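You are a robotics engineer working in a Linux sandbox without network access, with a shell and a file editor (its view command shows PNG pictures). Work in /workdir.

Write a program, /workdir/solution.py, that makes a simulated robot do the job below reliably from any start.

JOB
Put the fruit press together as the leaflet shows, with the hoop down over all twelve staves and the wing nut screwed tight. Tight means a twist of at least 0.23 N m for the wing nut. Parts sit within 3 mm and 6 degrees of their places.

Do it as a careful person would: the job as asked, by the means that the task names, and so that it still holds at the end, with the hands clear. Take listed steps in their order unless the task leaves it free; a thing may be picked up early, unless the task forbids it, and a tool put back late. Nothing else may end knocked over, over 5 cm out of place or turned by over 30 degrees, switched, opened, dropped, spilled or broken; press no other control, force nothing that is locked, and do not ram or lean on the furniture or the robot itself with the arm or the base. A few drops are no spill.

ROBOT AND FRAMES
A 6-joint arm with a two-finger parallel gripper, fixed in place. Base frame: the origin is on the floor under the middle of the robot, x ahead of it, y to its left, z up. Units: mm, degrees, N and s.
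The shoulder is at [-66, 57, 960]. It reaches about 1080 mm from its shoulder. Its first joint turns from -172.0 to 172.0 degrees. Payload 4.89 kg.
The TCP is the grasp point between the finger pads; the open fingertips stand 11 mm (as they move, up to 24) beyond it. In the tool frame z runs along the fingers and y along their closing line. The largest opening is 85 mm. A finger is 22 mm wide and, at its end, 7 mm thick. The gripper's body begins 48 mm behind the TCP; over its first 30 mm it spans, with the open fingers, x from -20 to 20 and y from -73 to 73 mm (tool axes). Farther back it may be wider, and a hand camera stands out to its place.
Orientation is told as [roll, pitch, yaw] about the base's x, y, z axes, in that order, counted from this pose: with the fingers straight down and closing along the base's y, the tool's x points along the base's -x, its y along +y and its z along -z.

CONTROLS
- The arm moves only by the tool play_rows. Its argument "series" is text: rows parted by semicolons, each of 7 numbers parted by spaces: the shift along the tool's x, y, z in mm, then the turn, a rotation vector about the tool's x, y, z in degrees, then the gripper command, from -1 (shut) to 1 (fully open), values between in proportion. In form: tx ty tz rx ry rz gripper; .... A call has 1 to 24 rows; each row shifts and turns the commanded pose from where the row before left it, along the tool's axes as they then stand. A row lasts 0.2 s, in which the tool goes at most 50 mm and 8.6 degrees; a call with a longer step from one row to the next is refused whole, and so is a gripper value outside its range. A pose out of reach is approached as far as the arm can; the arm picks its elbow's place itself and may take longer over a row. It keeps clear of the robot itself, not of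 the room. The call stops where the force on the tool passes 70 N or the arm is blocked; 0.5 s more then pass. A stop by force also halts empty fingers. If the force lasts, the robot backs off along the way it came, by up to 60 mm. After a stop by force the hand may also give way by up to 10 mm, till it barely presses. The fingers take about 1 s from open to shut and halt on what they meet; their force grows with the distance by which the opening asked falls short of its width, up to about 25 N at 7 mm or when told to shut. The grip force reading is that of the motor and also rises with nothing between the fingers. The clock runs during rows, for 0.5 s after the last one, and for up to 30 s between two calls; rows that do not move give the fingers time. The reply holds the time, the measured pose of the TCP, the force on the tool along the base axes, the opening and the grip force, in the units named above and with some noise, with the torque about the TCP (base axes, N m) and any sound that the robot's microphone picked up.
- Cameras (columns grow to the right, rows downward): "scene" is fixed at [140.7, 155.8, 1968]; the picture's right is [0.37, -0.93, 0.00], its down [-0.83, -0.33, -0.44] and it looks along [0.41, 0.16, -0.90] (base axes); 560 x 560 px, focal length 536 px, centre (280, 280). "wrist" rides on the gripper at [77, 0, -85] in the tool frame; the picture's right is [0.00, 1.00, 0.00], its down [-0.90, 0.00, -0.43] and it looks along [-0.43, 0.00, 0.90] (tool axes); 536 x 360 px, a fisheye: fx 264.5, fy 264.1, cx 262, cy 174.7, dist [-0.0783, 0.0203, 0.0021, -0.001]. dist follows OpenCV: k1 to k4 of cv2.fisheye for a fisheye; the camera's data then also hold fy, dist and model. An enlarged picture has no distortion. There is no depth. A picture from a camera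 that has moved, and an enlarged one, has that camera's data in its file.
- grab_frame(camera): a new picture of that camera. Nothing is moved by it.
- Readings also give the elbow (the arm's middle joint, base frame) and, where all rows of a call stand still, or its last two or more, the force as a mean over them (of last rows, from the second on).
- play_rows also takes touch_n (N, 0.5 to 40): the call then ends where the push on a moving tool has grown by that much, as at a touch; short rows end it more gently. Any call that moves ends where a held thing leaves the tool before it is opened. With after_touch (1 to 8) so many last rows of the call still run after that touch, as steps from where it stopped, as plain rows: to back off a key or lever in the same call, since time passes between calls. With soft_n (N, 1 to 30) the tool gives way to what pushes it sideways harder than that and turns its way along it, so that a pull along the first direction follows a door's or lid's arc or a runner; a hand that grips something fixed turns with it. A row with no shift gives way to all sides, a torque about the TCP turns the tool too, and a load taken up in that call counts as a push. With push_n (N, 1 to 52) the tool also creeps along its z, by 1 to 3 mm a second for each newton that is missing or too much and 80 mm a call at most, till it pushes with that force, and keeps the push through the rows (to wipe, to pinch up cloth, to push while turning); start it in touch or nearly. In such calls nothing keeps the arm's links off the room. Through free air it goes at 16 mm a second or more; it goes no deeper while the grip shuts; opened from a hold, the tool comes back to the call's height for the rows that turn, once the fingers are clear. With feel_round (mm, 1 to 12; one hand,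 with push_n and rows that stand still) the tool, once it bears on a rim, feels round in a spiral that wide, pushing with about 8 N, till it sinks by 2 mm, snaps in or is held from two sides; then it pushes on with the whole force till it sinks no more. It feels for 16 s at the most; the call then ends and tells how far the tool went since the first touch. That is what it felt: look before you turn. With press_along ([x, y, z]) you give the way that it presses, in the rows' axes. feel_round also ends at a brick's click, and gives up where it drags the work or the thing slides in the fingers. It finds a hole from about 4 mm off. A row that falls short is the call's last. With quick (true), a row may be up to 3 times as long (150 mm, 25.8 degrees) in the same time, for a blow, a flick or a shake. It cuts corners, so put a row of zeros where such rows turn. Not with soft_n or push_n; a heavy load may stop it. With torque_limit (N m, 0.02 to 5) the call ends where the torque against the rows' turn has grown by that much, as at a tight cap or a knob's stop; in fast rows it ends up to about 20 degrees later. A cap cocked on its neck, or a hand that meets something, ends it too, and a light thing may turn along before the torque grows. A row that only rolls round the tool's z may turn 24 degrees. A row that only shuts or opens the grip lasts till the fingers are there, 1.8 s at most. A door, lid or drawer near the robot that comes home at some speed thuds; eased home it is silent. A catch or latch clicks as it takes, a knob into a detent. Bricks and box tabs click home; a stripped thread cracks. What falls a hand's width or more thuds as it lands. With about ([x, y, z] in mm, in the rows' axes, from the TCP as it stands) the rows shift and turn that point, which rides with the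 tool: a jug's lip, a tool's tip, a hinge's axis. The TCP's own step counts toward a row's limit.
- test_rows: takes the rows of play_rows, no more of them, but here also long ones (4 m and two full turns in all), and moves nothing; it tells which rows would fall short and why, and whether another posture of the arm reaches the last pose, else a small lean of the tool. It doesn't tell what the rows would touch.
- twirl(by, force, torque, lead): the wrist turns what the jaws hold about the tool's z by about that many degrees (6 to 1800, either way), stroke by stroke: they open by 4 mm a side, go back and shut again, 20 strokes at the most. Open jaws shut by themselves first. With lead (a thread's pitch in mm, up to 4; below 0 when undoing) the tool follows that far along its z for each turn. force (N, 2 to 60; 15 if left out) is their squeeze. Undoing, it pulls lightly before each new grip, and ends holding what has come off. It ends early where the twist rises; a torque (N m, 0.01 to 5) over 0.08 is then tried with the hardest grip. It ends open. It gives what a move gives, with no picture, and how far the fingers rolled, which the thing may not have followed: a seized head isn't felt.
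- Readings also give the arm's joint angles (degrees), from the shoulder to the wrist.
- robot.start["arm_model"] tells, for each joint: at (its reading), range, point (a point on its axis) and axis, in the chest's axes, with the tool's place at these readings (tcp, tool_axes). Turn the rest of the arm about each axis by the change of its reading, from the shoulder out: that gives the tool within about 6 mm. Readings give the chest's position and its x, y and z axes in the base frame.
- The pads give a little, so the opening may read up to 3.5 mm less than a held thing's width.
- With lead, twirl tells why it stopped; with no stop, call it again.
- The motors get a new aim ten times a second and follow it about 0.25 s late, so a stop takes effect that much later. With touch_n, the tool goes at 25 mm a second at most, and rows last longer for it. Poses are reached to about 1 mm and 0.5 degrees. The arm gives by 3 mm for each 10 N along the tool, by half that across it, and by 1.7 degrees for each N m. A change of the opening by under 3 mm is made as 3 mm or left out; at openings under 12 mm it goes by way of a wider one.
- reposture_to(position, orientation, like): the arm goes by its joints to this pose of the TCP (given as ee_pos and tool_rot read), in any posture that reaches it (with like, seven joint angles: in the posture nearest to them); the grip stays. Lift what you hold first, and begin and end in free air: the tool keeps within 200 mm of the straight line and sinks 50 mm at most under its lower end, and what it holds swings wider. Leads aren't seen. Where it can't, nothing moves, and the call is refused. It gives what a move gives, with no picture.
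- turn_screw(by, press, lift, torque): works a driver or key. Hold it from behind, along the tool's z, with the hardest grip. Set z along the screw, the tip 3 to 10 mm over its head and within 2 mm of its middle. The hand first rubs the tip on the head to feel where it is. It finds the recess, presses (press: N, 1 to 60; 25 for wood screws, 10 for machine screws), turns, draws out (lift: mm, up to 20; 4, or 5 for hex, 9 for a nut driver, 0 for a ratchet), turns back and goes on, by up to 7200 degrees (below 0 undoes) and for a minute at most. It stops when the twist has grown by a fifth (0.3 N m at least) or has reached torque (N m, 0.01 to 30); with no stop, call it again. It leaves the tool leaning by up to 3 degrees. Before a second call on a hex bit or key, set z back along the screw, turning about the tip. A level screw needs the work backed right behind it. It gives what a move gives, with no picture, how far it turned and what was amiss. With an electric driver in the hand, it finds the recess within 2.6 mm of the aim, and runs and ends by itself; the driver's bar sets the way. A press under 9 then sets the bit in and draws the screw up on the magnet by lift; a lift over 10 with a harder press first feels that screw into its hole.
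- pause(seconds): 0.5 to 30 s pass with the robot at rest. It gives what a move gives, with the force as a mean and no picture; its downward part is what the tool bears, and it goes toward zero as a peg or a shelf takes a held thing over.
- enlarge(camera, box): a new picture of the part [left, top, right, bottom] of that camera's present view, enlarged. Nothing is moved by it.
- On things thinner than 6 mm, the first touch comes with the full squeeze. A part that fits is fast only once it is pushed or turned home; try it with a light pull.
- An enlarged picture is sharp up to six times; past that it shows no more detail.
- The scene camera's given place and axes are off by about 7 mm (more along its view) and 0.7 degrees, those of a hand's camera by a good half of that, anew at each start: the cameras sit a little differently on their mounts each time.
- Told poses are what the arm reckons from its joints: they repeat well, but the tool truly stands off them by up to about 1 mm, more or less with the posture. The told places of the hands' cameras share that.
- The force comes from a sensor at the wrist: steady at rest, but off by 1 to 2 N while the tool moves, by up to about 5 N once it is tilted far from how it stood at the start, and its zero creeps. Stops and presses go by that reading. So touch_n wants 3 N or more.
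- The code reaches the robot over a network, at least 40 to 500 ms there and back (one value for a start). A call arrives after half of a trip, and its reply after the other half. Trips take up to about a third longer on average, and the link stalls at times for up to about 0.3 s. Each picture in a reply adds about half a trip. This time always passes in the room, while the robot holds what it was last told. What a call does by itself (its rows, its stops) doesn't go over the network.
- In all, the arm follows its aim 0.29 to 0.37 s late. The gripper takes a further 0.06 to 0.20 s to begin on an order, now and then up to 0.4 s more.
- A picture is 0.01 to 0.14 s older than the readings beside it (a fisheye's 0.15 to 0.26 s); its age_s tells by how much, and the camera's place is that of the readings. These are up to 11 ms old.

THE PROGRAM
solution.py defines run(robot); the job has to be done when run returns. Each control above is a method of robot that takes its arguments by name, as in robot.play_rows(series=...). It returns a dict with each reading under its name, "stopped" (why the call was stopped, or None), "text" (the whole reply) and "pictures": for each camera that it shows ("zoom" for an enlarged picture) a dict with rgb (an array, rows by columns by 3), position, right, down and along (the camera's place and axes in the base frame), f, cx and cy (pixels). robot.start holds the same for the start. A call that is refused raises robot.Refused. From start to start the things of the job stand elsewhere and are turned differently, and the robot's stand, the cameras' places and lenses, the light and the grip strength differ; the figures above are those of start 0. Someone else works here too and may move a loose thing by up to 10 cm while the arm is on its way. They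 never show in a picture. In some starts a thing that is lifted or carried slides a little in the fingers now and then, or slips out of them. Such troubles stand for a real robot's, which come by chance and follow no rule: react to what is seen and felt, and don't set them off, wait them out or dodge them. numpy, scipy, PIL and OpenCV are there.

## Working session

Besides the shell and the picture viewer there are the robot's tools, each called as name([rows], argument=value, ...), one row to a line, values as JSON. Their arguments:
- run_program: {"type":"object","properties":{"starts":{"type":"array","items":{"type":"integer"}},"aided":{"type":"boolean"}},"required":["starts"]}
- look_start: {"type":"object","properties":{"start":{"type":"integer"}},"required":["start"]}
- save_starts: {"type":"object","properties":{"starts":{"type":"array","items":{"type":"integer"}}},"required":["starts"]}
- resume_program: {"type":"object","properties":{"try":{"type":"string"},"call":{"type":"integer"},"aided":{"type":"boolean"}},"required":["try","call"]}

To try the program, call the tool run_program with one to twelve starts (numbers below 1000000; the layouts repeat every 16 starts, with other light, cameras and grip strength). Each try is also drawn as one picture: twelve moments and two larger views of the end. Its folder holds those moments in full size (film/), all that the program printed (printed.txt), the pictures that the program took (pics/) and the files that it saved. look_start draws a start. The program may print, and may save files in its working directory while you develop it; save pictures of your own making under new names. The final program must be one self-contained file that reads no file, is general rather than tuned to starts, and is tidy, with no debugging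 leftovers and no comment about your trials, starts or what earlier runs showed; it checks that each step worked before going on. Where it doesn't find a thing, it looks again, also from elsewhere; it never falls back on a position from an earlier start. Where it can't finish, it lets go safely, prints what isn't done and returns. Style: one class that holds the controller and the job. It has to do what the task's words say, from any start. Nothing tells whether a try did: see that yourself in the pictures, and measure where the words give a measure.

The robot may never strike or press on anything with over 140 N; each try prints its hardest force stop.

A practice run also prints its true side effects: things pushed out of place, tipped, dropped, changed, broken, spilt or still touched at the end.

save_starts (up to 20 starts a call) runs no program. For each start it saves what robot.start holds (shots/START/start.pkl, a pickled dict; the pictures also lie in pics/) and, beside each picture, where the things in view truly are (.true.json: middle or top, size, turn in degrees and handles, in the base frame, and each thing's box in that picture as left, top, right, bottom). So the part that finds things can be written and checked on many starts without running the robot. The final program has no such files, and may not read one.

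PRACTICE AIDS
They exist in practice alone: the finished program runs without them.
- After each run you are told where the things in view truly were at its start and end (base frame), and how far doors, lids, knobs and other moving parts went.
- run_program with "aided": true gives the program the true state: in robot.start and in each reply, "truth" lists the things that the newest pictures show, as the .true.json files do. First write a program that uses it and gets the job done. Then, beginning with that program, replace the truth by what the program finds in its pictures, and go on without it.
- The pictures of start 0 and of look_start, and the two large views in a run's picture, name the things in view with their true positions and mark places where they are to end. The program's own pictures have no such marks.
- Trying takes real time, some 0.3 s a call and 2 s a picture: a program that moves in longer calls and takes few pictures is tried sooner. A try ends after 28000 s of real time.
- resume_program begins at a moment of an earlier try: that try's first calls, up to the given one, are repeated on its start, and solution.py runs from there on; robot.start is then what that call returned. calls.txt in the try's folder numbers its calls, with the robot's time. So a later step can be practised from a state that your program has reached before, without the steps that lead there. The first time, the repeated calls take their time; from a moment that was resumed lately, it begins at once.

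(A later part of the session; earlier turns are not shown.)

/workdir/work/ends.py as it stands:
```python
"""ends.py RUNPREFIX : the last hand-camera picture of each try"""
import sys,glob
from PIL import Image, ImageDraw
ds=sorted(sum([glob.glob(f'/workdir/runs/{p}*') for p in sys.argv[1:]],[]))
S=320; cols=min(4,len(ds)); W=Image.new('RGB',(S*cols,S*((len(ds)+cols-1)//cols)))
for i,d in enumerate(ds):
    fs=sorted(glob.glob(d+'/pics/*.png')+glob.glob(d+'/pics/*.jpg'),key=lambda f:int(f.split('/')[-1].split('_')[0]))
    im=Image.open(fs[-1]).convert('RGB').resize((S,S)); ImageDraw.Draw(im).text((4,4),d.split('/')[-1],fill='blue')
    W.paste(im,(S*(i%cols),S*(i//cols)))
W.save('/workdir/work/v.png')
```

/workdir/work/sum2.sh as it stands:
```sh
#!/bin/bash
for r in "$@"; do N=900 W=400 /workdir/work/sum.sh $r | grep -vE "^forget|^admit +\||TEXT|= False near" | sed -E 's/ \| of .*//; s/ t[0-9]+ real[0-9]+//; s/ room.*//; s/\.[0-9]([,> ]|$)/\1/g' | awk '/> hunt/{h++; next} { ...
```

run_program(starts=[512,513,514,515,516,517,518,519,520,521,522,523])

```text
start 512: the program ran to its end; ended at 1200 s after 623 calls; force stops 0; side effects: none; picture: runs/043_start512/film.png
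truly, at the start (base frame, mm): fruit press pan middle [609.0, 256.0, 1008.0], turned -96.0 degrees; beech stave middle [515.0, 612.0, 962.0], turned -90.0 degrees; beech stave middle [515.0, 555.0, 962.0], turned -90.0 degrees; beech stave middle [515.0, 498.0, 962.0], turned -90.0 degrees; beech stave middle [575.0, 612.0, 962.0], turned -90.0 degrees; beech stave middle [575.0, 555.0, 962.0], turned -90.0 degrees; beech stave middle [575.0, 498.0, 962.0], turned -90.0 degrees; beech stave middle [635.0, 612.0, 962.0], turned -90.0 degrees; beech stave middle [635.0, 555.0, 962.0], turned -90.0 degrees; beech stave middle [635.0, 498.0, 962.0], turned -90.0 degrees; beech stave middle [695.0, 612.0, 962.0], turned -90.0 degrees; beech stave middle [695.0, 555.0, 962.0], turned -90.0 degrees; beech stave middle [695.0, 498.0, 962.0], turned -90.0 degrees; strainer disc middle [478.0, 55.0, 919.0], turned -85.0 degrees; pressing ram middle [517.0, -93.0, 955.0], turned -90.0 degrees; basket hoop middle [673.0, -71.0, 924.0], turned -90.0 degrees
truly, at the end (base frame, mm): fruit press pan middle [609.0, 257.0, 1008.0], turned -96.0 degrees; beech stave middle [657.0, 306.0, 994.0], turned 144.0 degrees; beech stave middle [670.0, 218.0, 994.0], turned -126.0 degrees; beech stave middle [613.0, 193.0, 994.0], turned 174.0 degrees; beech stave middle [595.0, 312.0, 994.0], turned -157.0 degrees; beech stave middle [681.0, 249.0, 994.0], turned -96.0 degrees; beech stave middle [645.0, 199.0, 994.0], turned -156.0 degrees; beech stave middle [558.0, 262.0, 994.0], turned -96.0 degrees; beech stave middle [627.0, 317.0, 994.0], turned 174.0 degrees; beech stave middle [677.0, 280.0, 994.0], turned 114.0 degrees; beech stave middle [583.0, 206.0, 994.0], turned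 144.0 degrees; beech stave middle [563.0, 231.0, 994.0], turned 114.0 degrees; beech stave middle [570.0, 292.0, 994.0], turned -127.0 degrees; strainer disc middle [621.0, 256.0, 951.0], turned -32.0 degrees; pressing ram middle [620.0, 255.0, 990.0], turned -50.0 degrees; basket hoop middle [620.0, 256.0, 1048.0], turned -67.0 degrees
The press is assembled and its wing nut is tight.
END real 1706.655728340149 sim 1200.3 calls 623 pics 122 min j1 -33.5

start 513: the program ran to its end; ended at 1270 s after 603 calls; force stops 0; side effects: none; picture: runs/043_start513/film.png
truly, at the start (base frame, mm): fruit press pan middle [570.0, 238.0, 1008.0], turned -93.0 degrees; beech stave middle [515.0, 612.0, 962.0], turned -90.0 degrees; beech stave middle [515.0, 555.0, 962.0], turned -90.0 degrees; beech stave middle [515.0, 498.0, 962.0], turned -90.0 degrees; beech stave middle [575.0, 612.0, 962.0], turned -90.0 degrees; beech stave middle [575.0, 555.0, 962.0], turned -90.0 degrees; beech stave middle [575.0, 498.0, 962.0], turned -90.0 degrees; beech stave middle [635.0, 612.0, 962.0], turned -90.0 degrees; beech stave middle [635.0, 555.0, 962.0], turned -90.0 degrees; beech stave middle [635.0, 498.0, 962.0], turned -90.0 degrees; beech stave middle [695.0, 612.0, 962.0], turned -90.0 degrees; beech stave middle [695.0, 555.0, 962.0], turned -90.0 degrees; beech stave middle [695.0, 498.0, 962.0], turned -90.0 degrees; strainer disc middle [517.0, 43.0, 919.0], turned -90.0 degrees; pressing ram middle [526.0, -102.0, 955.0], turned 77.0 degrees; basket hoop middle [673.0, -71.0, 924.0], turned -90.0 degrees
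truly, at the end (base frame, mm): fruit press pan middle [571.0, 239.0, 1008.0], turned -93.0 degrees; beech stave middle [616.0, 290.0, 994.0], turned 147.0 degrees; beech stave middle [634.0, 205.0, 994.0], turned -123.0 degrees; beech stave middle [579.0, 176.0, 994.0], turned 177.0 degrees; beech stave middle [553.0, 293.0, 994.0], turned -154.0 degrees; beech stave middle [644.0, 235.0, 994.0], turned -93.0 degrees; beech stave middle [610.0, 183.0, 994.0], turned -153.0 degrees; beech stave middle [520.0, 241.0, 994.0], turned -93.0 degrees; beech stave middle [585.0, 300.0, 994.0], turned 177.0 degrees; beech stave middle [548.0, 186.0, 994.0], turned 147.0 degrees; beech stave middle [527.0, 210.0, 994.0], turned 117.0 degrees; beech stave middle [530.0, 272.0, 994.0], turned -123.0 degrees; strainer disc middle [582.0, 239.0, 951.0], turned -55.0 degrees; pressing ram middle [582.0, 238.0, 990.0], turned 104.0 degrees; basket hoop middle [582.0, 239.0, 1048.0], turned -63.0 degrees; round pressing block middle [582.0, 239.0, 1062.0], turned -77.0 degrees
The press is assembled and its wing nut is tight.
END real 1769.3530766963959 sim 1270.4 calls 603 pics 116 min j1 -34.5

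start 514: the program ran to its end; ended at 2798 s after 1237 calls; force stops 0; side effects: none; picture: runs/043_start514/film.png
truly, at the start (base frame, mm): fruit press pan middle [505.0, 350.0, 1008.0], turned -90.0 degrees; beech stave middle [415.0, 712.0, 962.0], turned -90.0 degrees; beech stave middle [415.0, 655.0, 962.0], turned -90.0 degrees; beech stave middle [415.0, 598.0, 962.0], turned -90.0 degrees; beech stave middle [475.0, 712.0, 962.0], turned -90.0 degrees; beech stave middle [475.0, 655.0, 962.0], turned -90.0 degrees; beech stave middle [475.0, 598.0, 962.0], turned -90.0 degrees; beech stave middle [535.0, 712.0, 962.0], turned -90.0 degrees; beech stave middle [535.0, 655.0, 962.0], turned -90.0 degrees; beech stave middle [535.0, 598.0, 962.0], turned -90.0 degrees; beech stave middle [595.0, 712.0, 962.0], turned -90.0 degrees; beech stave middle [595.0, 655.0, 962.0], turned -90.0 degrees; beech stave middle [595.0, 598.0, 962.0], turned -90.0 degrees; strainer disc middle [390.0, 145.0, 919.0], turned 28.0 degrees; pressing ram middle [375.0, -8.0, 955.0], turned 76.0 degrees; basket hoop middle [573.0, 29.0, 924.0], turned -90.0 degrees
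truly, at the end (base frame, mm): fruit press pan middle [420.0, 318.0, 1008.0], turned -90.0 degrees; beech stave middle [462.0, 372.0, 994.0], turned 150.0 degrees; beech stave middle [484.0, 288.0, 995.0], turned -120.0 degrees; beech stave middle [432.0, 257.0, 994.0], turned -179.0 degrees; beech stave middle [377.0, 349.0, 994.0], turned -119.0 degrees; beech stave middle [484.0, 349.0, 995.0], turned 120.0 degrees; beech stave middle [462.0, 266.0, 995.0], turned -150.0 degrees; beech stave middle [378.0, 287.0, 994.0], turned 120.0 degrees; beech stave middle [400.0, 372.0, 994.0], turned -150.0 degrees; beech stave middle [492.0, 319.0, 995.0], turned -90.0 degrees; beech stave middle [401.0, 264.0, 994.0], turned 151.0 degrees; beech stave middle [369.0, 318.0, 994.0], turned -90.0 degrees; beech stave middle [430.0, 381.0, 994.0], turned -180.0 degrees; pressing ram middle [432.0, 319.0, 990.0], turned 102.0 degrees; basket hoop middle [428.0, 320.0, 1048.0], turned -75.0 degrees; round pressing block middle [431.0, 319.0, 1080.0], turned -164.0 degrees
Stopped: no washer was found. Not done: washer, wing nut, tightening the wing nut.
END real 2921.899007320404 sim 2797.6 calls 1237 pics 325 min j1 -68.3

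start 515: the program ran to its end; ended at 833 s after 412 calls; force stops 0; side effects: none; picture: runs/043_start515/film.png
truly, at the start (base frame, mm): fruit press pan middle [455.0, 350.0, 1008.0], turned -90.0 degrees; beech stave middle [365.0, 712.0, 962.0], turned -90.0 degrees; beech stave middle [365.0, 655.0, 962.0], turned -90.0 degrees; beech stave middle [365.0, 598.0, 962.0], turned -90.0 degrees; beech stave middle [425.0, 712.0, 962.0], turned -90.0 degrees; beech stave middle [425.0, 655.0, 962.0], turned -90.0 degrees; beech stave middle [425.0, 598.0, 962.0], turned -90.0 degrees; beech stave middle [485.0, 712.0, 962.0], turned -90.0 degrees; beech stave middle [485.0, 655.0, 962.0], turned -90.0 degrees; beech stave middle [485.0, 598.0, 962.0], turned -90.0 degrees; beech stave middle [545.0, 712.0, 962.0], turned -90.0 degrees; beech stave middle [545.0, 655.0, 962.0], turned -90.0 degrees; beech stave middle [545.0, 598.0, 962.0], turned -90.0 degrees; strainer disc middle [343.0, 162.0, 919.0], turned -157.0 degrees; pressing ram middle [338.0, -25.0, 955.0], turned -19.0 degrees; basket hoop middle [523.0, 29.0, 924.0], turned -90.0 degrees
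truly, at the end (base frame, mm): fruit press pan middle [456.0, 349.0, 1008.0], turned -90.0 degrees; beech stave middle [466.0, 411.0, 994.0], turned -180.0 degrees; beech stave middle [520.0, 318.0, 994.0], turned -120.0 degrees; beech stave middle [466.0, 287.0, 994.0], turned -180.0 degrees; beech stave middle [413.0, 380.0, 994.0], turned -120.0 degrees; beech stave middle [520.0, 380.0, 994.0], turned 120.0 degrees; beech stave middle [497.0, 296.0, 994.0], turned -150.0 degrees; beech stave middle [413.0, 319.0, 994.0], turned 120.0 degrees; beech stave middle [435.0, 403.0, 994.0], turned -149.0 degrees; beech stave middle [528.0, 350.0, 994.0], turned -91.0 degrees; beech stave middle [436.0, 296.0, 994.0], turned 150.0 degrees; beech stave middle [404.0, 349.0, 994.0], turned -90.0 degrees; beech stave middle [497.0, 404.0, 994.0], turned 150.0 degrees; strainer disc middle [467.0, 350.0, 951.0], turned -82.0 degrees; pressing ram middle [467.0, 349.0, 990.0], turned 66.0 degrees; basket hoop middle [558.0, -17.0, 923.0], turned -91.0 degrees
Stopped: the pan is no longer to be seen. Not done: hoop, block 1, block 2, block 3, washer, wing nut, tightening the wing nut.
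END real 1171.1244368553162 sim 832.7 calls 412 pics 91 min j1 -30.0

start 516: the program ran to its end; ended at 1725 s after 736 calls; force stops 0; side effects: none; picture: runs/043_start516/film.png
truly, at the start (base frame, mm): fruit press pan middle [494.0, 303.0, 1008.0], turned -87.0 degrees; beech stave middle [415.0, 662.0, 962.0], turned -90.0 degrees; beech stave middle [415.0, 605.0, 962.0], turned -90.0 degrees; beech stave middle [415.0, 548.0, 962.0], turned -90.0 degrees; beech stave middle [475.0, 662.0, 962.0], turned -90.0 degrees; beech stave middle [475.0, 605.0, 962.0], turned -90.0 degrees; beech stave middle [475.0, 548.0, 962.0], turned -90.0 degrees; beech stave middle [535.0, 662.0, 962.0], turned -90.0 degrees; beech stave middle [535.0, 605.0, 962.0], turned -90.0 degrees; beech stave middle [535.0, 548.0, 962.0], turned -90.0 degrees; beech stave middle [595.0, 662.0, 962.0], turned -90.0 degrees; beech stave middle [595.0, 605.0, 962.0], turned -90.0 degrees; beech stave middle [595.0, 548.0, 962.0], turned -90.0 degrees; strainer disc middle [400.0, 111.0, 919.0], turned -161.0 degrees; pressing ram middle [384.0, -47.0, 955.0], turned -141.0 degrees; basket hoop middle [573.0, -21.0, 924.0], turned -90.0 degrees
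truly, at the end (base frame, mm): fruit press pan middle [494.0, 302.0, 1008.0], turned -88.0 degrees; beech stave middle [534.0, 357.0, 994.0], turned 152.0 degrees; beech stave middle [559.0, 273.0, 994.0], turned -118.0 degrees; beech stave middle [507.0, 241.0, 994.0], turned -178.0 degrees; beech stave middle [450.0, 332.0, 994.0], turned -118.0 degrees; beech stave middle [557.0, 335.0, 994.0], turned -58.0 degrees; beech stave middle [537.0, 250.0, 994.0], turned -148.0 degrees; beech stave middle [452.0, 269.0, 994.0], turned -58.0 degrees; beech stave middle [471.0, 355.0, 994.0], turned -148.0 degrees; beech stave middle [566.0, 305.0, 994.0], turned -88.0 degrees; beech stave middle [475.0, 248.0, 994.0], turned 152.0 degrees; beech stave middle [443.0, 300.0, 994.0], turned -88.0 degrees; beech stave middle [502.0, 364.0, 994.0], turned -178.0 degrees; strainer disc middle [505.0, 302.0, 951.0], turned -96.0 degrees; pressing ram middle [505.0, 302.0, 990.0], turned -126.0 degrees; basket hoop middle [505.0, 303.0, 1048.0], turned -74.0 degrees
The press is assembled and its wing nut is tight.
END real 2395.0539877414703 sim 1724.9 calls 736 pics 150 min j1 -54.4

start 517: the program ran to its end; ended at 1441 s after 670 calls; force stops 0; side effects: none; picture: runs/043_start517/film.png
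truly, at the start (base frame, mm): fruit press pan middle [395.0, 246.0, 1008.0], turned -92.0 degrees; beech stave middle [311.0, 609.0, 962.0], turned -90.0 degrees; beech stave middle [312.0, 552.0, 962.0], turned -90.0 degrees; beech stave middle [312.0, 495.0, 962.0], turned -89.0 degrees; beech stave middle [371.0, 609.0, 962.0], turned -90.0 degrees; beech stave middle [372.0, 552.0, 962.0], turned -89.0 degrees; beech stave middle [372.0, 495.0, 962.0], turned -89.0 degrees; beech stave middle [431.0, 610.0, 962.0], turned -89.0 degrees; beech stave middle [432.0, 553.0, 962.0], turned -89.0 degrees; beech stave middle [432.0, 496.0, 962.0], turned -89.0 degrees; beech stave middle [491.0, 610.0, 962.0], turned -89.0 degrees; beech stave middle [492.0, 553.0, 962.0], turned -89.0 degrees; beech stave middle [492.0, 496.0, 962.0], turned -89.0 degrees; strainer disc middle [319.0, 40.0, 919.0], turned -89.0 degrees; pressing ram middle [296.0, -147.0, 955.0], turned 116.0 degrees; basket hoop middle [476.0, -73.0, 924.0], turned -89.0 degrees
truly, at the end (base frame, mm): fruit press pan middle [394.0, 243.0, 1008.0], turned -93.0 degrees; beech stave middle [439.0, 295.0, 994.0], turned 147.0 degrees; beech stave middle [457.0, 209.0, 994.0], turned -123.0 degrees; beech stave middle [402.0, 180.0, 994.0], turned 177.0 degrees; beech stave middle [352.0, 276.0, 994.0], turned -123.0 degrees; beech stave middle [460.0, 271.0, 994.0], turned 117.0 degrees; beech stave middle [434.0, 188.0, 994.0], turned -153.0 degrees; beech stave middle [350.0, 214.0, 994.0], turned 117.0 degrees; beech stave middle [376.0, 298.0, 994.0], turned -153.0 degrees; beech stave middle [467.0, 240.0, 994.0], turned -93.0 degrees; beech stave middle [372.0, 191.0, 994.0], turned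 147.0 degrees; beech stave middle [343.0, 245.0, 994.0], turned -92.0 degrees; beech stave middle [408.0, 305.0, 994.0], turned 177.0 degrees; strainer disc middle [405.0, 244.0, 951.0], turned -10.0 degrees; pressing ram middle [406.0, 243.0, 990.0], turned -127.0 degrees; basket hoop middle [406.0, 242.0, 1048.0], turned -61.0 degrees
The press is assembled and its wing nut is tight.
END real 2026.6865317821503 sim 1441.0 calls 670 pics 128 min j1 -39.4

start 518: the program ran to its end; ended at 1299 s after 617 calls; force stops 0; side effects: none; picture: runs/043_start518/film.png
truly, at the start (base frame, mm): fruit press pan middle [572.0, 354.0, 1008.0], turned -176.0 degrees; beech stave middle [465.0, 712.0, 962.0], turned -90.0 degrees; beech stave middle [465.0, 655.0, 962.0], turned -90.0 degrees; beech stave middle [465.0, 598.0, 962.0], turned -90.0 degrees; beech stave middle [525.0, 712.0, 962.0], turned -90.0 degrees; beech stave middle [525.0, 655.0, 962.0], turned -90.0 degrees; beech stave middle [525.0, 598.0, 962.0], turned -90.0 degrees; beech stave middle [585.0, 712.0, 962.0], turned -90.0 degrees; beech stave middle [585.0, 655.0, 962.0], turned -90.0 degrees; beech stave middle [585.0, 598.0, 962.0], turned -90.0 degrees; beech stave middle [645.0, 712.0, 962.0], turned -90.0 degrees; beech stave middle [645.0, 655.0, 962.0], turned -90.0 degrees; beech stave middle [645.0, 598.0, 962.0], turned -90.0 degrees; strainer disc middle [434.0, 128.0, 919.0], turned -88.0 degrees; pressing ram middle [421.0, -26.0, 955.0], turned 11.0 degrees; basket hoop middle [623.0, 29.0, 924.0], turned -90.0 degrees
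truly, at the end (base frame, mm): fruit press pan middle [571.0, 352.0, 1008.0], turned -177.0 degrees; beech stave middle [627.0, 313.0, 994.0], turned -117.0 degrees; beech stave middle [544.0, 286.0, 994.0], turned 153.0 degrees; beech stave middle [510.0, 338.0, 994.0], turned -87.0 degrees; beech stave middle [599.0, 396.0, 994.0], turned 153.0 degrees; beech stave middle [605.0, 289.0, 994.0], turned -147.0 degrees; beech stave middle [519.0, 307.0, 994.0], turned 122.0 degrees; beech stave middle [538.0, 393.0, 994.0], turned -147.0 degrees; beech stave middle [575.0, 279.0, 994.0], turned -176.0 degrees; beech stave middle [517.0, 369.0, 994.0], turned -117.0 degrees; beech stave middle [568.0, 403.0, 994.0], turned -177.0 degrees; beech stave middle [633.0, 344.0, 994.0], turned -88.0 degrees; strainer disc middle [571.0, 342.0, 951.0], turned -42.0 degrees; pressing ram middle [571.0, 341.0, 990.0], turned 28.0 degrees; basket hoop middle [571.0, 341.0, 1048.0], turned -57.0 degrees; round pressing block middle [572.0, 342.0, 1062.0], turned -90.0 degrees
The press is assembled and its wing nut is tight.
END real 1921.9295182228088 sim 1299.4 calls 617 pics 116 min j1 -40.9

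start 519: the program ran to its end; ended at 1482 s after 700 calls; force stops 0; side effects: none; picture: runs/043_start519/film.png
truly, at the start (base frame, mm): fruit press pan middle [418.0, 181.0, 1008.0], turned -86.0 degrees; beech stave middle [315.0, 562.0, 962.0], turned -90.0 degrees; beech stave middle [315.0, 505.0, 962.0], turned -90.0 degrees; beech stave middle [315.0, 448.0, 962.0], turned -90.0 degrees; beech stave middle [375.0, 562.0, 962.0], turned -90.0 degrees; beech stave middle [375.0, 505.0, 962.0], turned -90.0 degrees; beech stave middle [375.0, 448.0, 962.0], turned -90.0 degrees; beech stave middle [435.0, 562.0, 962.0], turned -90.0 degrees; beech stave middle [435.0, 505.0, 962.0], turned -90.0 degrees; beech stave middle [435.0, 448.0, 962.0], turned -90.0 degrees; beech stave middle [495.0, 562.0, 962.0], turned -90.0 degrees; beech stave middle [495.0, 505.0, 962.0], turned -90.0 degrees; beech stave middle [495.0, 448.0, 962.0], turned -90.0 degrees; strainer disc middle [315.0, -24.0, 919.0], turned -90.0 degrees; pressing ram middle [316.0, -166.0, 955.0], turned -19.0 degrees; basket hoop middle [473.0, -121.0, 924.0], turned -90.0 degrees
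truly, at the end (base frame, mm): fruit press pan middle [419.0, 181.0, 1008.0], turned -87.0 degrees; beech stave middle [457.0, 237.0, 994.0], turned 153.0 degrees; beech stave middle [485.0, 153.0, 994.0], turned -117.0 degrees; beech stave middle [432.0, 120.0, 994.0], turned -177.0 degrees; beech stave middle [374.0, 210.0, 994.0], turned -117.0 degrees; beech stave middle [481.0, 215.0, 994.0], turned 123.0 degrees; beech stave middle [463.0, 130.0, 994.0], turned -147.0 degrees; beech stave middle [377.0, 148.0, 994.0], turned 123.0 degrees; beech stave middle [396.0, 234.0, 994.0], turned -147.0 degrees; beech stave middle [491.0, 185.0, 994.0], turned -87.0 degrees; beech stave middle [401.0, 126.0, 994.0], turned 153.0 degrees; beech stave middle [367.0, 178.0, 994.0], turned -86.0 degrees; beech stave middle [426.0, 243.0, 994.0], turned -177.0 degrees; strainer disc middle [430.0, 182.0, 951.0], turned 55.0 degrees; pressing ram middle [430.0, 181.0, 990.0], turned 54.0 degrees; basket hoop middle [430.0, 182.0, 1048.0], turned -72.0 degrees
The press is assembled and its wing nut is tight.
END real 2056.446924686432 sim 1482.2 calls 700 pics 140 min j1 -42.0

start 520: the program ran to its end; ended at 1296 s after 620 calls; force stops 0; side effects: none; picture: runs/043_start520/film.png
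truly, at the start (base frame, mm): fruit press pan middle [549.0, 296.0, 1008.0], turned -94.0 degrees; beech stave middle [465.0, 662.0, 962.0], turned -90.0 degrees; beech stave middle [465.0, 605.0, 962.0], turned -90.0 degrees; beech stave middle [465.0, 548.0, 962.0], turned -90.0 degrees; beech stave middle [525.0, 662.0, 962.0], turned -90.0 degrees; beech stave middle [525.0, 605.0, 962.0], turned -90.0 degrees; beech stave middle [525.0, 548.0, 962.0], turned -90.0 degrees; beech stave middle [585.0, 662.0, 962.0], turned -90.0 degrees; beech stave middle [585.0, 605.0, 962.0], turned -90.0 degrees; beech stave middle [585.0, 548.0, 962.0], turned -90.0 degrees; beech stave middle [645.0, 662.0, 962.0], turned -90.0 degrees; beech stave middle [645.0, 605.0, 962.0], turned -90.0 degrees; beech stave middle [645.0, 548.0, 962.0], turned -90.0 degrees; strainer disc middle [467.0, 93.0, 919.0], turned -90.0 degrees; pressing ram middle [437.0, -73.0, 955.0], turned 137.0 degrees; basket hoop middle [623.0, -21.0, 924.0], turned -90.0 degrees
truly, at the end (base frame, mm): fruit press pan middle [550.0, 294.0, 1008.0], turned -94.0 degrees; beech stave middle [595.0, 345.0, 994.0], turned 146.0 degrees; beech stave middle [612.0, 259.0, 994.0], turned -124.0 degrees; beech stave middle [557.0, 232.0, 994.0], turned 176.0 degrees; beech stave middle [509.0, 328.0, 994.0], turned -124.0 degrees; beech stave middle [616.0, 320.0, 994.0], turned 116.0 degrees; beech stave middle [588.0, 238.0, 994.0], turned -154.0 degrees; beech stave middle [505.0, 266.0, 994.0], turned 116.0 degrees; beech stave middle [565.0, 355.0, 994.0], turned 176.0 degrees; beech stave middle [623.0, 289.0, 994.0], turned -93.0 degrees; beech stave middle [526.0, 242.0, 994.0], turned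 146.0 degrees; beech stave middle [499.0, 297.0, 994.0], turned -94.0 degrees; beech stave middle [533.0, 349.0, 994.0], turned -154.0 degrees; strainer disc middle [562.0, 293.0, 951.0], turned -109.0 degrees; pressing ram middle [561.0, 293.0, 990.0], turned 178.0 degrees; basket hoop middle [561.0, 293.0, 1048.0], turned -63.0 degrees
The press is assembled and its wing nut is tight.
END real 1882.438922405243 sim 1296.0 calls 620 pics 116 min j1 -39.9

start 521: the program ran to its end; ended at 1372 s after 647 calls; force stops 0; side effects: none; picture: runs/043_start521/film.png
truly, at the start (base frame, mm): fruit press pan middle [546.0, 300.0, 1008.0], turned -90.0 degrees; beech stave middle [458.0, 663.0, 962.0], turned -90.0 degrees; beech stave middle [458.0, 606.0, 962.0], turned -90.0 degrees; beech stave middle [459.0, 549.0, 962.0], turned -90.0 degrees; beech stave middle [518.0, 663.0, 962.0], turned -90.0 degrees; beech stave middle [518.0, 606.0, 962.0], turned -90.0 degrees; beech stave middle [519.0, 549.0, 962.0], turned -90.0 degrees; beech stave middle [578.0, 664.0, 962.0], turned -90.0 degrees; beech stave middle [578.0, 607.0, 962.0], turned -90.0 degrees; beech stave middle [579.0, 550.0, 962.0], turned -90.0 degrees; beech stave middle [638.0, 664.0, 962.0], turned -90.0 degrees; beech stave middle [638.0, 607.0, 962.0], turned -90.0 degrees; beech stave middle [639.0, 550.0, 962.0], turned -90.0 degrees; strainer disc middle [464.0, 94.0, 919.0], turned -90.0 degrees; pressing ram middle [425.0, -63.0, 955.0], turned 78.0 degrees; basket hoop middle [621.0, -19.0, 924.0], turned -90.0 degrees
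truly, at the end (base frame, mm): fruit press pan middle [472.0, 291.0, 1008.0], turned -89.0 degrees; beech stave middle [513.0, 345.0, 994.0], turned 151.0 degrees; beech stave middle [537.0, 262.0, 994.0], turned -119.0 degrees; beech stave middle [485.0, 229.0, 994.0], turned -179.0 degrees; beech stave middle [429.0, 321.0, 994.0], turned -119.0 degrees; beech stave middle [515.0, 239.0, 994.0], turned -149.0 degrees; beech stave middle [430.0, 259.0, 994.0], turned 122.0 degrees; beech stave middle [481.0, 353.0, 994.0], turned -178.0 degrees; beech stave middle [545.0, 293.0, 994.0], turned -89.0 degrees; beech stave middle [453.0, 237.0, 994.0], turned 151.0 degrees; beech stave middle [421.0, 290.0, 994.0], turned -88.0 degrees; beech stave middle [451.0, 345.0, 994.0], turned -149.0 degrees; strainer disc middle [483.0, 292.0, 951.0], turned -104.0 degrees; pressing ram middle [483.0, 291.0, 990.0], turned 108.0 degrees; basket hoop middle [482.0, 291.0, 1048.0], turned -59.0 degrees; round pressing block middle [483.0, 291.0, 1062.0], turned -75.0 degrees
The press is assembled and its wing nut is tight.
END real 1848.4973180294037 sim 1371.7 calls 647 pics 130 min j1 -48.0

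start 522: the program ran to its end; ended at 1271 s after 629 calls; force stops 0; side effects: none; picture: runs/043_start522/film.png
truly, at the start (base frame, mm): fruit press pan middle [400.0, 232.0, 1008.0], turned 0.0 degrees; beech stave middle [365.0, 612.0, 962.0], turned -90.0 degrees; beech stave middle [365.0, 555.0, 962.0], turned -90.0 degrees; beech stave middle [365.0, 498.0, 962.0], turned -90.0 degrees; beech stave middle [425.0, 612.0, 962.0], turned -90.0 degrees; beech stave middle [425.0, 555.0, 962.0], turned -90.0 degrees; beech stave middle [425.0, 498.0, 962.0], turned -90.0 degrees; beech stave middle [485.0, 612.0, 962.0], turned -90.0 degrees; beech stave middle [485.0, 555.0, 962.0], turned -90.0 degrees; beech stave middle [485.0, 498.0, 962.0], turned -90.0 degrees; beech stave middle [545.0, 612.0, 962.0], turned -90.0 degrees; beech stave middle [545.0, 555.0, 962.0], turned -90.0 degrees; beech stave middle [545.0, 498.0, 962.0], turned -90.0 degrees; strainer disc middle [367.0, 43.0, 919.0], turned -90.0 degrees; pressing ram middle [367.0, -93.0, 955.0], turned -90.0 degrees; basket hoop middle [523.0, -71.0, 924.0], turned -90.0 degrees
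truly, at the end (base frame, mm): fruit press pan middle [400.0, 231.0, 1008.0], turned 0.0 degrees; beech stave middle [346.0, 273.0, 994.0], turned -120.0 degrees; beech stave middle [431.0, 296.0, 994.0], turned 151.0 degrees; beech stave middle [462.0, 242.0, 994.0], turned -90.0 degrees; beech stave middle [369.0, 189.0, 994.0], turned 150.0 degrees; beech stave middle [369.0, 296.0, 994.0], turned -150.0 degrees; beech stave middle [454.0, 273.0, 994.0], turned 120.0 degrees; beech stave middle [431.0, 189.0, 994.0], turned -150.0 degrees; beech stave middle [346.0, 211.0, 994.0], turned 120.0 degrees; beech stave middle [400.0, 304.0, 994.0], turned -180.0 degrees; beech stave middle [454.0, 211.0, 994.0], turned -120.0 degrees; beech stave middle [400.0, 180.0, 994.0], turned -180.0 degrees; beech stave middle [338.0, 242.0, 994.0], turned -90.0 degrees; strainer disc middle [401.0, 241.0, 951.0], turned 67.0 degrees; pressing ram middle [401.0, 242.0, 990.0], turned -42.0 degrees; basket hoop middle [401.0, 243.0, 1048.0], turned -59.0 degrees
The press is assembled and its wing nut is tight.
END real 1801.5707638263702 sim 1271.0 calls 629 pics 121 min j1 -62.5

start 523: the program ran to its end; ended at 1160 s after 591 calls; force stops 0; side effects: none; picture: runs/043_start523/film.png
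truly, at the start (base frame, mm): fruit press pan middle [514.0, 338.0, 1008.0], turned -91.0 degrees; beech stave middle [415.0, 712.0, 962.0], turned -90.0 degrees; beech stave middle [415.0, 655.0, 962.0], turned -90.0 degrees; beech stave middle [415.0, 598.0, 962.0], turned -90.0 degrees; beech stave middle [475.0, 712.0, 962.0], turned -90.0 degrees; beech stave middle [475.0, 655.0, 962.0], turned -90.0 degrees; beech stave middle [475.0, 598.0, 962.0], turned -90.0 degrees; beech stave middle [535.0, 712.0, 962.0], turned -90.0 degrees; beech stave middle [535.0, 655.0, 962.0], turned -90.0 degrees; beech stave middle [535.0, 598.0, 962.0], turned -90.0 degrees; beech stave middle [595.0, 712.0, 962.0], turned -90.0 degrees; beech stave middle [595.0, 655.0, 962.0], turned -90.0 degrees; beech stave middle [595.0, 598.0, 962.0], turned -90.0 degrees; strainer disc middle [390.0, 135.0, 919.0], turned -168.0 degrees; pressing ram middle [419.0, -19.0, 955.0], turned -7.0 degrees; basket hoop middle [573.0, 29.0, 924.0], turned -90.0 degrees
truly, at the end (base frame, mm): fruit press pan middle [513.0, 339.0, 1008.0], turned -91.0 degrees; beech stave middle [556.0, 391.0, 994.0], turned 149.0 degrees; beech stave middle [577.0, 306.0, 994.0], turned -121.0 degrees; beech stave middle [523.0, 277.0, 994.0], turned 179.0 degrees; beech stave middle [471.0, 371.0, 994.0], turned -121.0 degrees; beech stave middle [578.0, 368.0, 994.0], turned 119.0 degrees; beech stave middle [553.0, 284.0, 994.0], turned -151.0 degrees; beech stave middle [470.0, 309.0, 994.0], turned 119.0 degrees; beech stave middle [494.0, 393.0, 994.0], turned -152.0 degrees; beech stave middle [586.0, 337.0, 994.0], turned -91.0 degrees; beech stave middle [492.0, 286.0, 994.0], turned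 149.0 degrees; beech stave middle [462.0, 340.0, 994.0], turned -91.0 degrees; beech stave middle [526.0, 401.0, 994.0], turned 179.0 degrees; strainer disc middle [524.0, 338.0, 951.0], turned -94.0 degrees; pressing ram middle [524.0, 338.0, 990.0], turned 22.0 degrees; basket hoop middle [524.0, 339.0, 1048.0], turned -78.0 degrees
The press is assembled and its wing nut is tight.
END real 1677.450570821762 sim 1159.6 calls 591 pics 116 min j1 -40.5
```

```bash
cd /workdir; cat work/sum.sh; N=14 work/sum2.sh 043; python work/ends.py 043
```

```text
#!/bin/bash
# one-screen summary of unusual events in runs
for r in "$@"; do echo "== $r"; grep -E "DROP|STUCK|Stopped|assembled|ALL DONE|Trace|Error|left the|leant|> hunt|admit [a-z]|forget|set_down\(\) =|drag\(|grasp.*False|rate .*NONE|rate [a-z]*<[^ ]* [^ ]* l[1-9][0-9]|= False near|refind_pan|locate.*None|place.*False|twist|spin|END|left the tool" runs/$r/trace.txt | sed -E "s/^ +//; s/,\[ns.*//" | grep -vE "^admit (stave<[^ ]* y[^ ]* l0.0>s0.[0-9]* ){5}|^admit .*ram.*hoop|^admit .*hoop.*ram|^#[0-9]* play_rows stopped=.*torque" | cut -c1-${W:-150} | awk '{k=$0; sub(/^#[0-9]+ /,"",k); if(k!=p) print; p=k}' | head -${N:-40}; done
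== 043grep: runs/043/trace.txt: No such file or directory
```

```bash
cd /workdir; N=30 W=140 work/sum2.sh 043_start514; tail -32 runs/043_start515/trace.txt | cut -c1-170
```

```text
== 043_start514
(1 hunts) admit washer<331,320,898 y-0 l0>s0.76
(6 hunts) admit block<692,63,898 y-0 l0>s0.73
(1 hunts) admit washer<330,320,898 y-0 l0>s0.55
(1 hunts) admit washer<330,320,898 y-0 l0>s0.60
(1 hunts) admit washer<330,320,898 y-0 l0>s0.53
(1 hunts) admit washer<330,320,898 y-0 l0>s0.58
(1 hunts) admit washer<330,320,898 y-0 l0>s0.62
(1 hunts) admit washer<330,320,898 y-0 l0>s0.61
(11 hunts) admit washer<690,-109,917 y-97 l87>s0.44
#858 rate washer<690,-109,917 y-97 l87>s0.44 n12 cost 1097 w40 o56 <686,-86,928 y-88 l38>
#858 rate washer<690,-109,917 y-97 l87>s0.44 n30 cost 1065 w40 o56 <686,-103,929 y-88 l21>
(11 hunts) admit washer<424,692,947 y-1 l76>s0.47
#1009 rate washer<424,692,947 y-1 l76>s0.47 NONE
#1009 rate washer<424,692,947 y-1 l76>s0.47 n20 cost 24 w40 o56 <445,691,955 y-1 l29>
(17 hunts) Stopped: no washer was found. Not done: washer, wing nut, tightening the wing nut.
END real 2921.899007320404 sim 2797 calls 1237 pics 325 min j1 -68
    #366 bring(stave 12) = 150.00
    #367 measure_held() = None s[0.70,0.63,0.33,0.29,0.25] moved<-0.8,-0.2,-0.6 y-0.0 l0.5>[-0.3  0.5 -0. ] w10.0
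    #368 track_pan(view81) = True  pan<465.3,349.8,899.2 y179.7 l0.0> s[0.56]
      #370 t762 play{'touch_n': 5} n16 ok=False <430.6,299.1,1048.6 y-29.8 l25.3> err[ 1.   0.6 14.5][-0.   0.   0.2] F[1.6 1.  1.2] M[-0.10 0.09 -0.07] w10.0
    #370 lower(stave 12,150.00,[0. 0.]) = True gap-0.5
  #370 place(stave 12) = True
    #374 trued [-0.8 -0.8  0.7] [-0.2  0.2 -0. ] -> [-0.5  0.7 -0.5]
    #377 track_pan(view82) = True  pan<465.7,350.3,899.4 y-179.8 l0.0> s[0.48]
  #377 locate(stave 12) = stave<434.8,296.4,941.4 y-29.8 l0.5>s0.52 s0.52 rel<-0.1,-0.1,0.0 y0.0 l0.5>
#377 fit_in(stave 12) = <434.8,296.4,941.4 y-29.8 l0.5>
#377 t774 real1110 > fit_in(hoop)
      #379 trued [ 0.7  0.2 -1.6] [ 0.3 -0.1 -0.2] -> [0.2 0.1 0.5]
    #381 review(hoop<522.4,29.4,909.2 y-0.0 l0.0>s0.55) = view83
    #381 rate hoop<522.4,29.4,909.2 y-0.0 l0.0>s0.55 n44 cost 0 w5 o20 <503.9,98.4,950.1 y15.0 l0.0> room 24.7 0.3s
    remeasure hoop <522.4,29.4,909.2 y-0.0 l0.0> -> <522.3,29.5,909.6 y-0.0 l0.0> = True near 0.59 view84
    #388 grasp(hoop<522.3,29.5,909.6 y-0.0 l0.0>s0.55,ns) = True w5.6
  #388 pick(hoop,[ns,ns,ns,ns,ns,ns,..]) = None
    #390 bring(hoop) = 195.00
    #391 measure_held() = None s[0.52,0.51,0.50] moved<-1.6,1.6,-3.4 y-0.0 l1.8>[ 1.8  0.4 -0. ] w5.6
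    #392 track_pan(view86) = False  pan<465.7,350.3,899.4 y-179.8 l0.0> s[0.42]
      #395 spot_pan(view87,[465.7 350.3 899.4],130) = [0.31,<469.5,350.0,888.5 y-0.9 l0.0>]
      #398 spot_pan(view88,[465.7 350.3 899.4],130) = [0.24,<468.7,352.4,890.4 y20.1 l0.0>]
      #401 spot_pan(view89,[465.7 350.3 899.4],130) = [0.35,<467.3,347.0,888.1 y-1.8 l0.0>]
      #401 track_pan(view89) = False  pan<467.3,347.0,899.1 y178.2 l0.0> s[0.33]
      #404 spot_pan(view90,[467.3 347.  899.1],130) = [0.32,<467.2,354.7,893.8 y1.7 l0.0>]
Stopped: the pan is no longer to be seen. Not done: hoop, block 1, block 2, block 3, washer, wing nut, tightening the wing nut.
  #404 t815 real1154 > set_down()
    #406 trued [-1.   0.8 -0.7] [0.1 0.1 0.1] -> [ 0.3 -0.9  0.3]
    #409 t827 play{'touch_n': 4} n14 ok=False <537.8,54.8,950.9 y15.2 l2.4> err[-0.2  0.5 13.8][-0.3 -0.1  0.1] F[0.  0.5 0.4] M[0.04 0.01 0.01] w5.6
  #411 set_down() = None
#412 withdraw() = None
END real 1171.1244368553162 sim 832.7 calls 412 pics 91 min j1 -30.0
```

View /workdir/work/v.png

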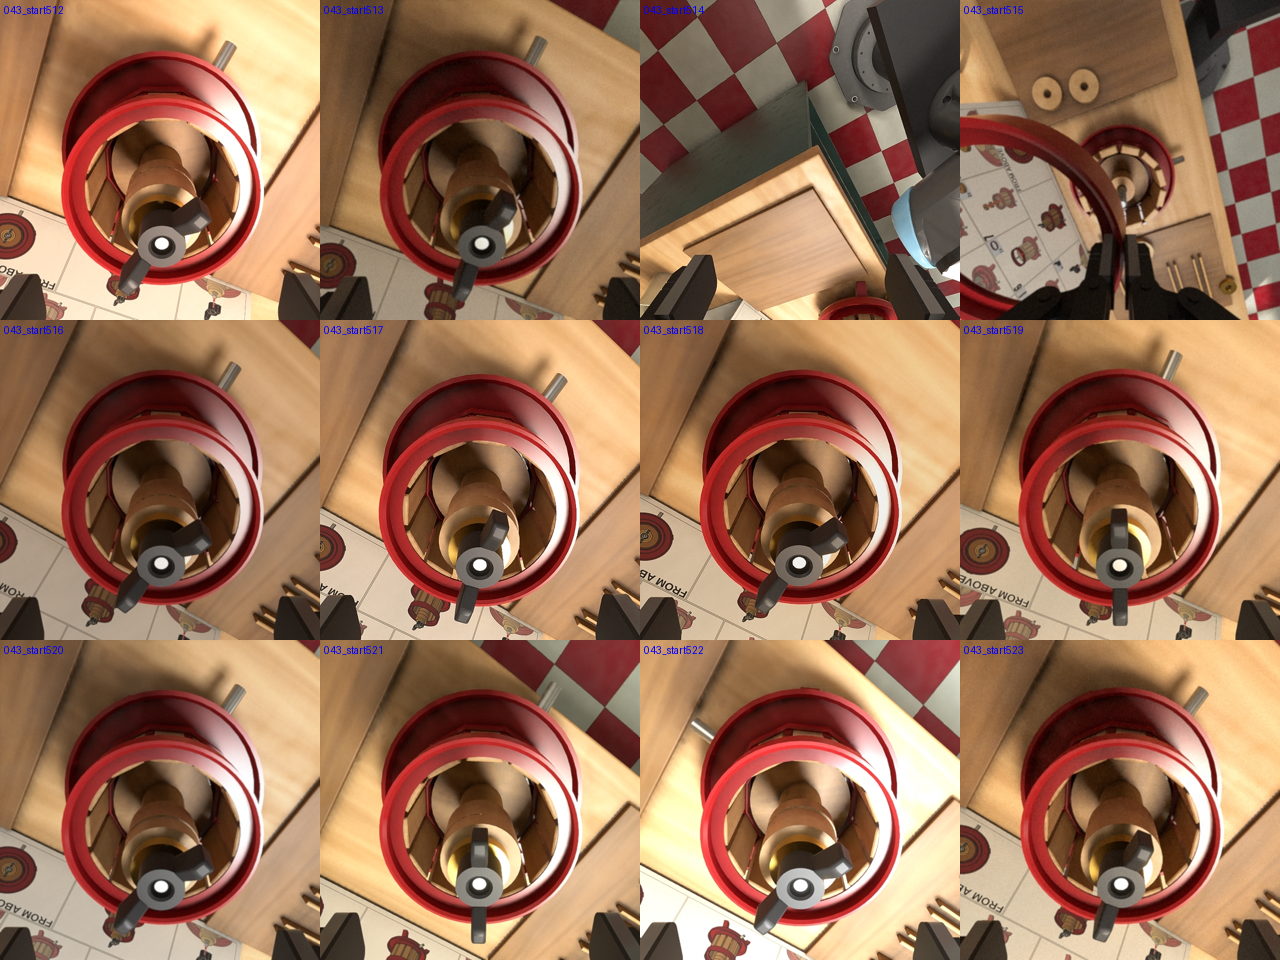

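```bash
cd /workdir && grep -nE "washer|refind|spot_pan" runs/043_start514/trace.txt | grep -v "admit  |" | cut -c1-190 | head -36; grep -E "track_pan" runs/043_start515/trace.txt | sed -E 's/.*view([0-9]+).* s\[(.*)\]/\1:\2/' | tr '\n' ' '; echo; grep -E "track_pan" runs/043_start513/trace.txt | sed -E 's/.*view([0-9]+).* s\[(.*)\]/\1:\2/' | tr '\n' ' '
```

```text
1:  #3 spot_pan(view0,[500.1 249.9 900. ],220) = [0.55,<514.9,347.1,897.8 y0.1 l0.0>]
2:    #6 spot_pan(view1,[514.9 347.1 897.8],110) = [0.78,<514.0,348.4,898.4 y0.2 l0.0>]
3:    #9 spot_pan(view2,[514.  348.4 898.4],110) = [0.68,<430.8,316.3,899.0 y1.4 l0.0>]
4:    #12 spot_pan(view3,[430.8 316.3 899. ],110) = [0.76,<432.3,316.9,897.9 y1.4 l0.0>]
5:    #15 spot_pan(view4,[432.3 316.9 897.9],110) = [0.77,<433.2,318.1,898.3 y1.5 l0.0>]
6:    #18 spot_pan(view5,[433.2 318.1 898.3],110) = [0.75,<433.2,319.0,898.2 y1.5 l0.0>]
8:    #22 spot_pan(view6,[514.9 347.1 897.8],110) = [0.75,<430.2,317.6,898.5 y1.4 l0.0>]
9:    #25 spot_pan(view7,[430.2 317.6 898.5],110) = [0.65,<430.7,316.9,898.2 y1.3 l0.0>]
10:    #28 spot_pan(view8,[430.7 316.9 898.2],110) = [0.76,<432.1,316.8,897.8 y1.5 l0.0>]
11:    #31 spot_pan(view9,[432.1 316.8 897.8],110) = [0.76,<433.2,317.8,898.1 y1.5 l0.0>]
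12:    #34 spot_pan(view10,[433.2 317.8 898.1],110) = [0.76,<433.2,318.8,898.1 y1.5 l0.0>]
310:        admit washer<331.1,320.1,898.3 y-0.0 l0.0>s0.76 | of ['washer', 'up', 0.55] [0.76, 0.06]
361:#581 t1344 real1591 > fit_in(washer)
363:    #584 review(washer<331.1,320.4,898.5 y-0.0 l0.0>s0.76) = view136
364:    #584 rate washer<331.1,320.4,898.5 y-0.0 l0.0>s0.76 n63 cost 1063 w40 o56 <321.5,320.4,925.1 y-0.0 l25.0> room 0.1 0.5s
367:      forget washer<331.1,320.4,898.5 y-0.0 l0.0>s0.76
371:        admit washer<330.9,320.1,898.4 y-0.0 l0.0>s0.55 | of ['washer', 'up', 0.55] [0.55, 0.55, 0.11, 0.09, 0.09]
374:    #604 review(washer<330.9,320.1,898.4 y-0.0 l0.0>s0.55) = view141
375:    #604 rate washer<330.9,320.1,898.4 y-0.0 l0.0>s0.55 n63 cost 1073 w40 o56 <327.5,318.1,924.2 y30.0 l10.0> room -5.9 0.6s
378:      forget washer<330.9,320.1,898.4 y-0.0 l0.0>s0.55
382:        admit washer<330.8,320.2,898.5 y-0.0 l0.0>s0.60 | of ['washer', 'up', 0.55] [0.6, 0.11, 0.09, 0.09, 0.09]
385:    #624 review(washer<330.6,320.2,898.4 y-0.0 l0.0>s0.60) = view146
386:    #624 rate washer<330.6,320.2,898.4 y-0.0 l0.0>s0.60 n63 cost 1078 w40 o56 <325.8,311.9,925.0 y60.0 l25.0> room -6.7 0.6s
389:      forget washer<330.6,320.2,898.4 y-0.0 l0.0>s0.60
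396:        admit washer<330.9,320.3,898.7 y-0.0 l0.0>s0.53 | of ['washer', 'up', 0.32] [0.53, 0.53, 0.15, 0.13, 0.12]
399:    #645 review(washer<330.9,320.3,898.7 y-0.0 l0.0>s0.53) = view151
400:    #645 rate washer<330.9,320.3,898.7 y-0.0 l0.0>s0.53 n63 cost 1080 w40 o56 <322.6,325.1,925.3 y-30.0 l25.0> room -6.6 0.6s
403:      forget washer<330.9,320.3,898.7 y-0.0 l0.0>s0.53
408:        admit washer<330.7,320.1,898.6 y-0.0 l0.0>s0.58 | of ['washer', 'up', 0.55] [0.58, 0.12, 0.11, 0.1, 0.1]
411:    #666 review(washer<330.7,320.1,898.6 y-0.0 l0.0>s0.58) = view156
412:    #666 rate washer<330.7,320.1,898.6 y-0.0 l0.0>s0.58 n63 cost 1081 w40 o56 <328.7,323.5,924.3 y-60.0 l10.0> room -6.5 0.6s
415:      forget washer<330.7,320.1,898.6 y-0.0 l0.0>s0.58
418:        admit washer<330.9,320.2,898.5 y-0.0 l0.0>s0.62 | of ['washer', 'up', 0.55] [0.62, 0.15, 0.11, 0.1, 0.08]
421:    #685 review(washer<330.9,320.2,898.5 y-0.0 l0.0>s0.62) = view161
422:    #685 rate washer<330.9,320.2,898.5 y-0.0 l0.0>s0.62 n63 cost 1083 w40 o56 <330.9,310.6,925.2 y90.0 l25.0> room -7.9 0.5s
425:      forget washer<330.9,320.2,898.5 y-0.0 l0.0>s0.62
13:0.48 16:0.55 17:0.59 21:0.50 22:0.58 26:0.58 27:0.56 31:0.55 32:0.56 36:0.57 37:0.55 41:0.60 42:0.56 46:0.66 47:0.55 51:0.62 52:0.53 56:0.59 57:0.52 61:0.55 62:0.52 66:0.52 67:0.52 71:0.54 72:0.51 76:0.58 77:0.55 81:0.56 82:0.48 86:0.42 89:0.33 
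13:0.46 16:0.66 17:0.61 21:0.52 22:0.62 26:0.64 27:0.63 31:0.64 32:0.63 36:0.58 37:0.63 41:0.61 42:0.61 46:0.65 47:0.61 51:0.63 52:0.60 56:0.62 57:0.57 61:0.63 62:0.56 66:0.54 67:0.59 71:0.51 72:0.58 76:0.59 77:0.57 81:0.60 82:0.56 86:0.48 87:0.60 88:0.50 91:0.52 92:0.64 93:0.57 96:0.58 97:0.63 98:0.60 101:0.53 102:0.64 103:0.64 106:0.68 107:0.62 111:0.56 112:0.56 113:0.61 114:0.63 115:0.63 
```

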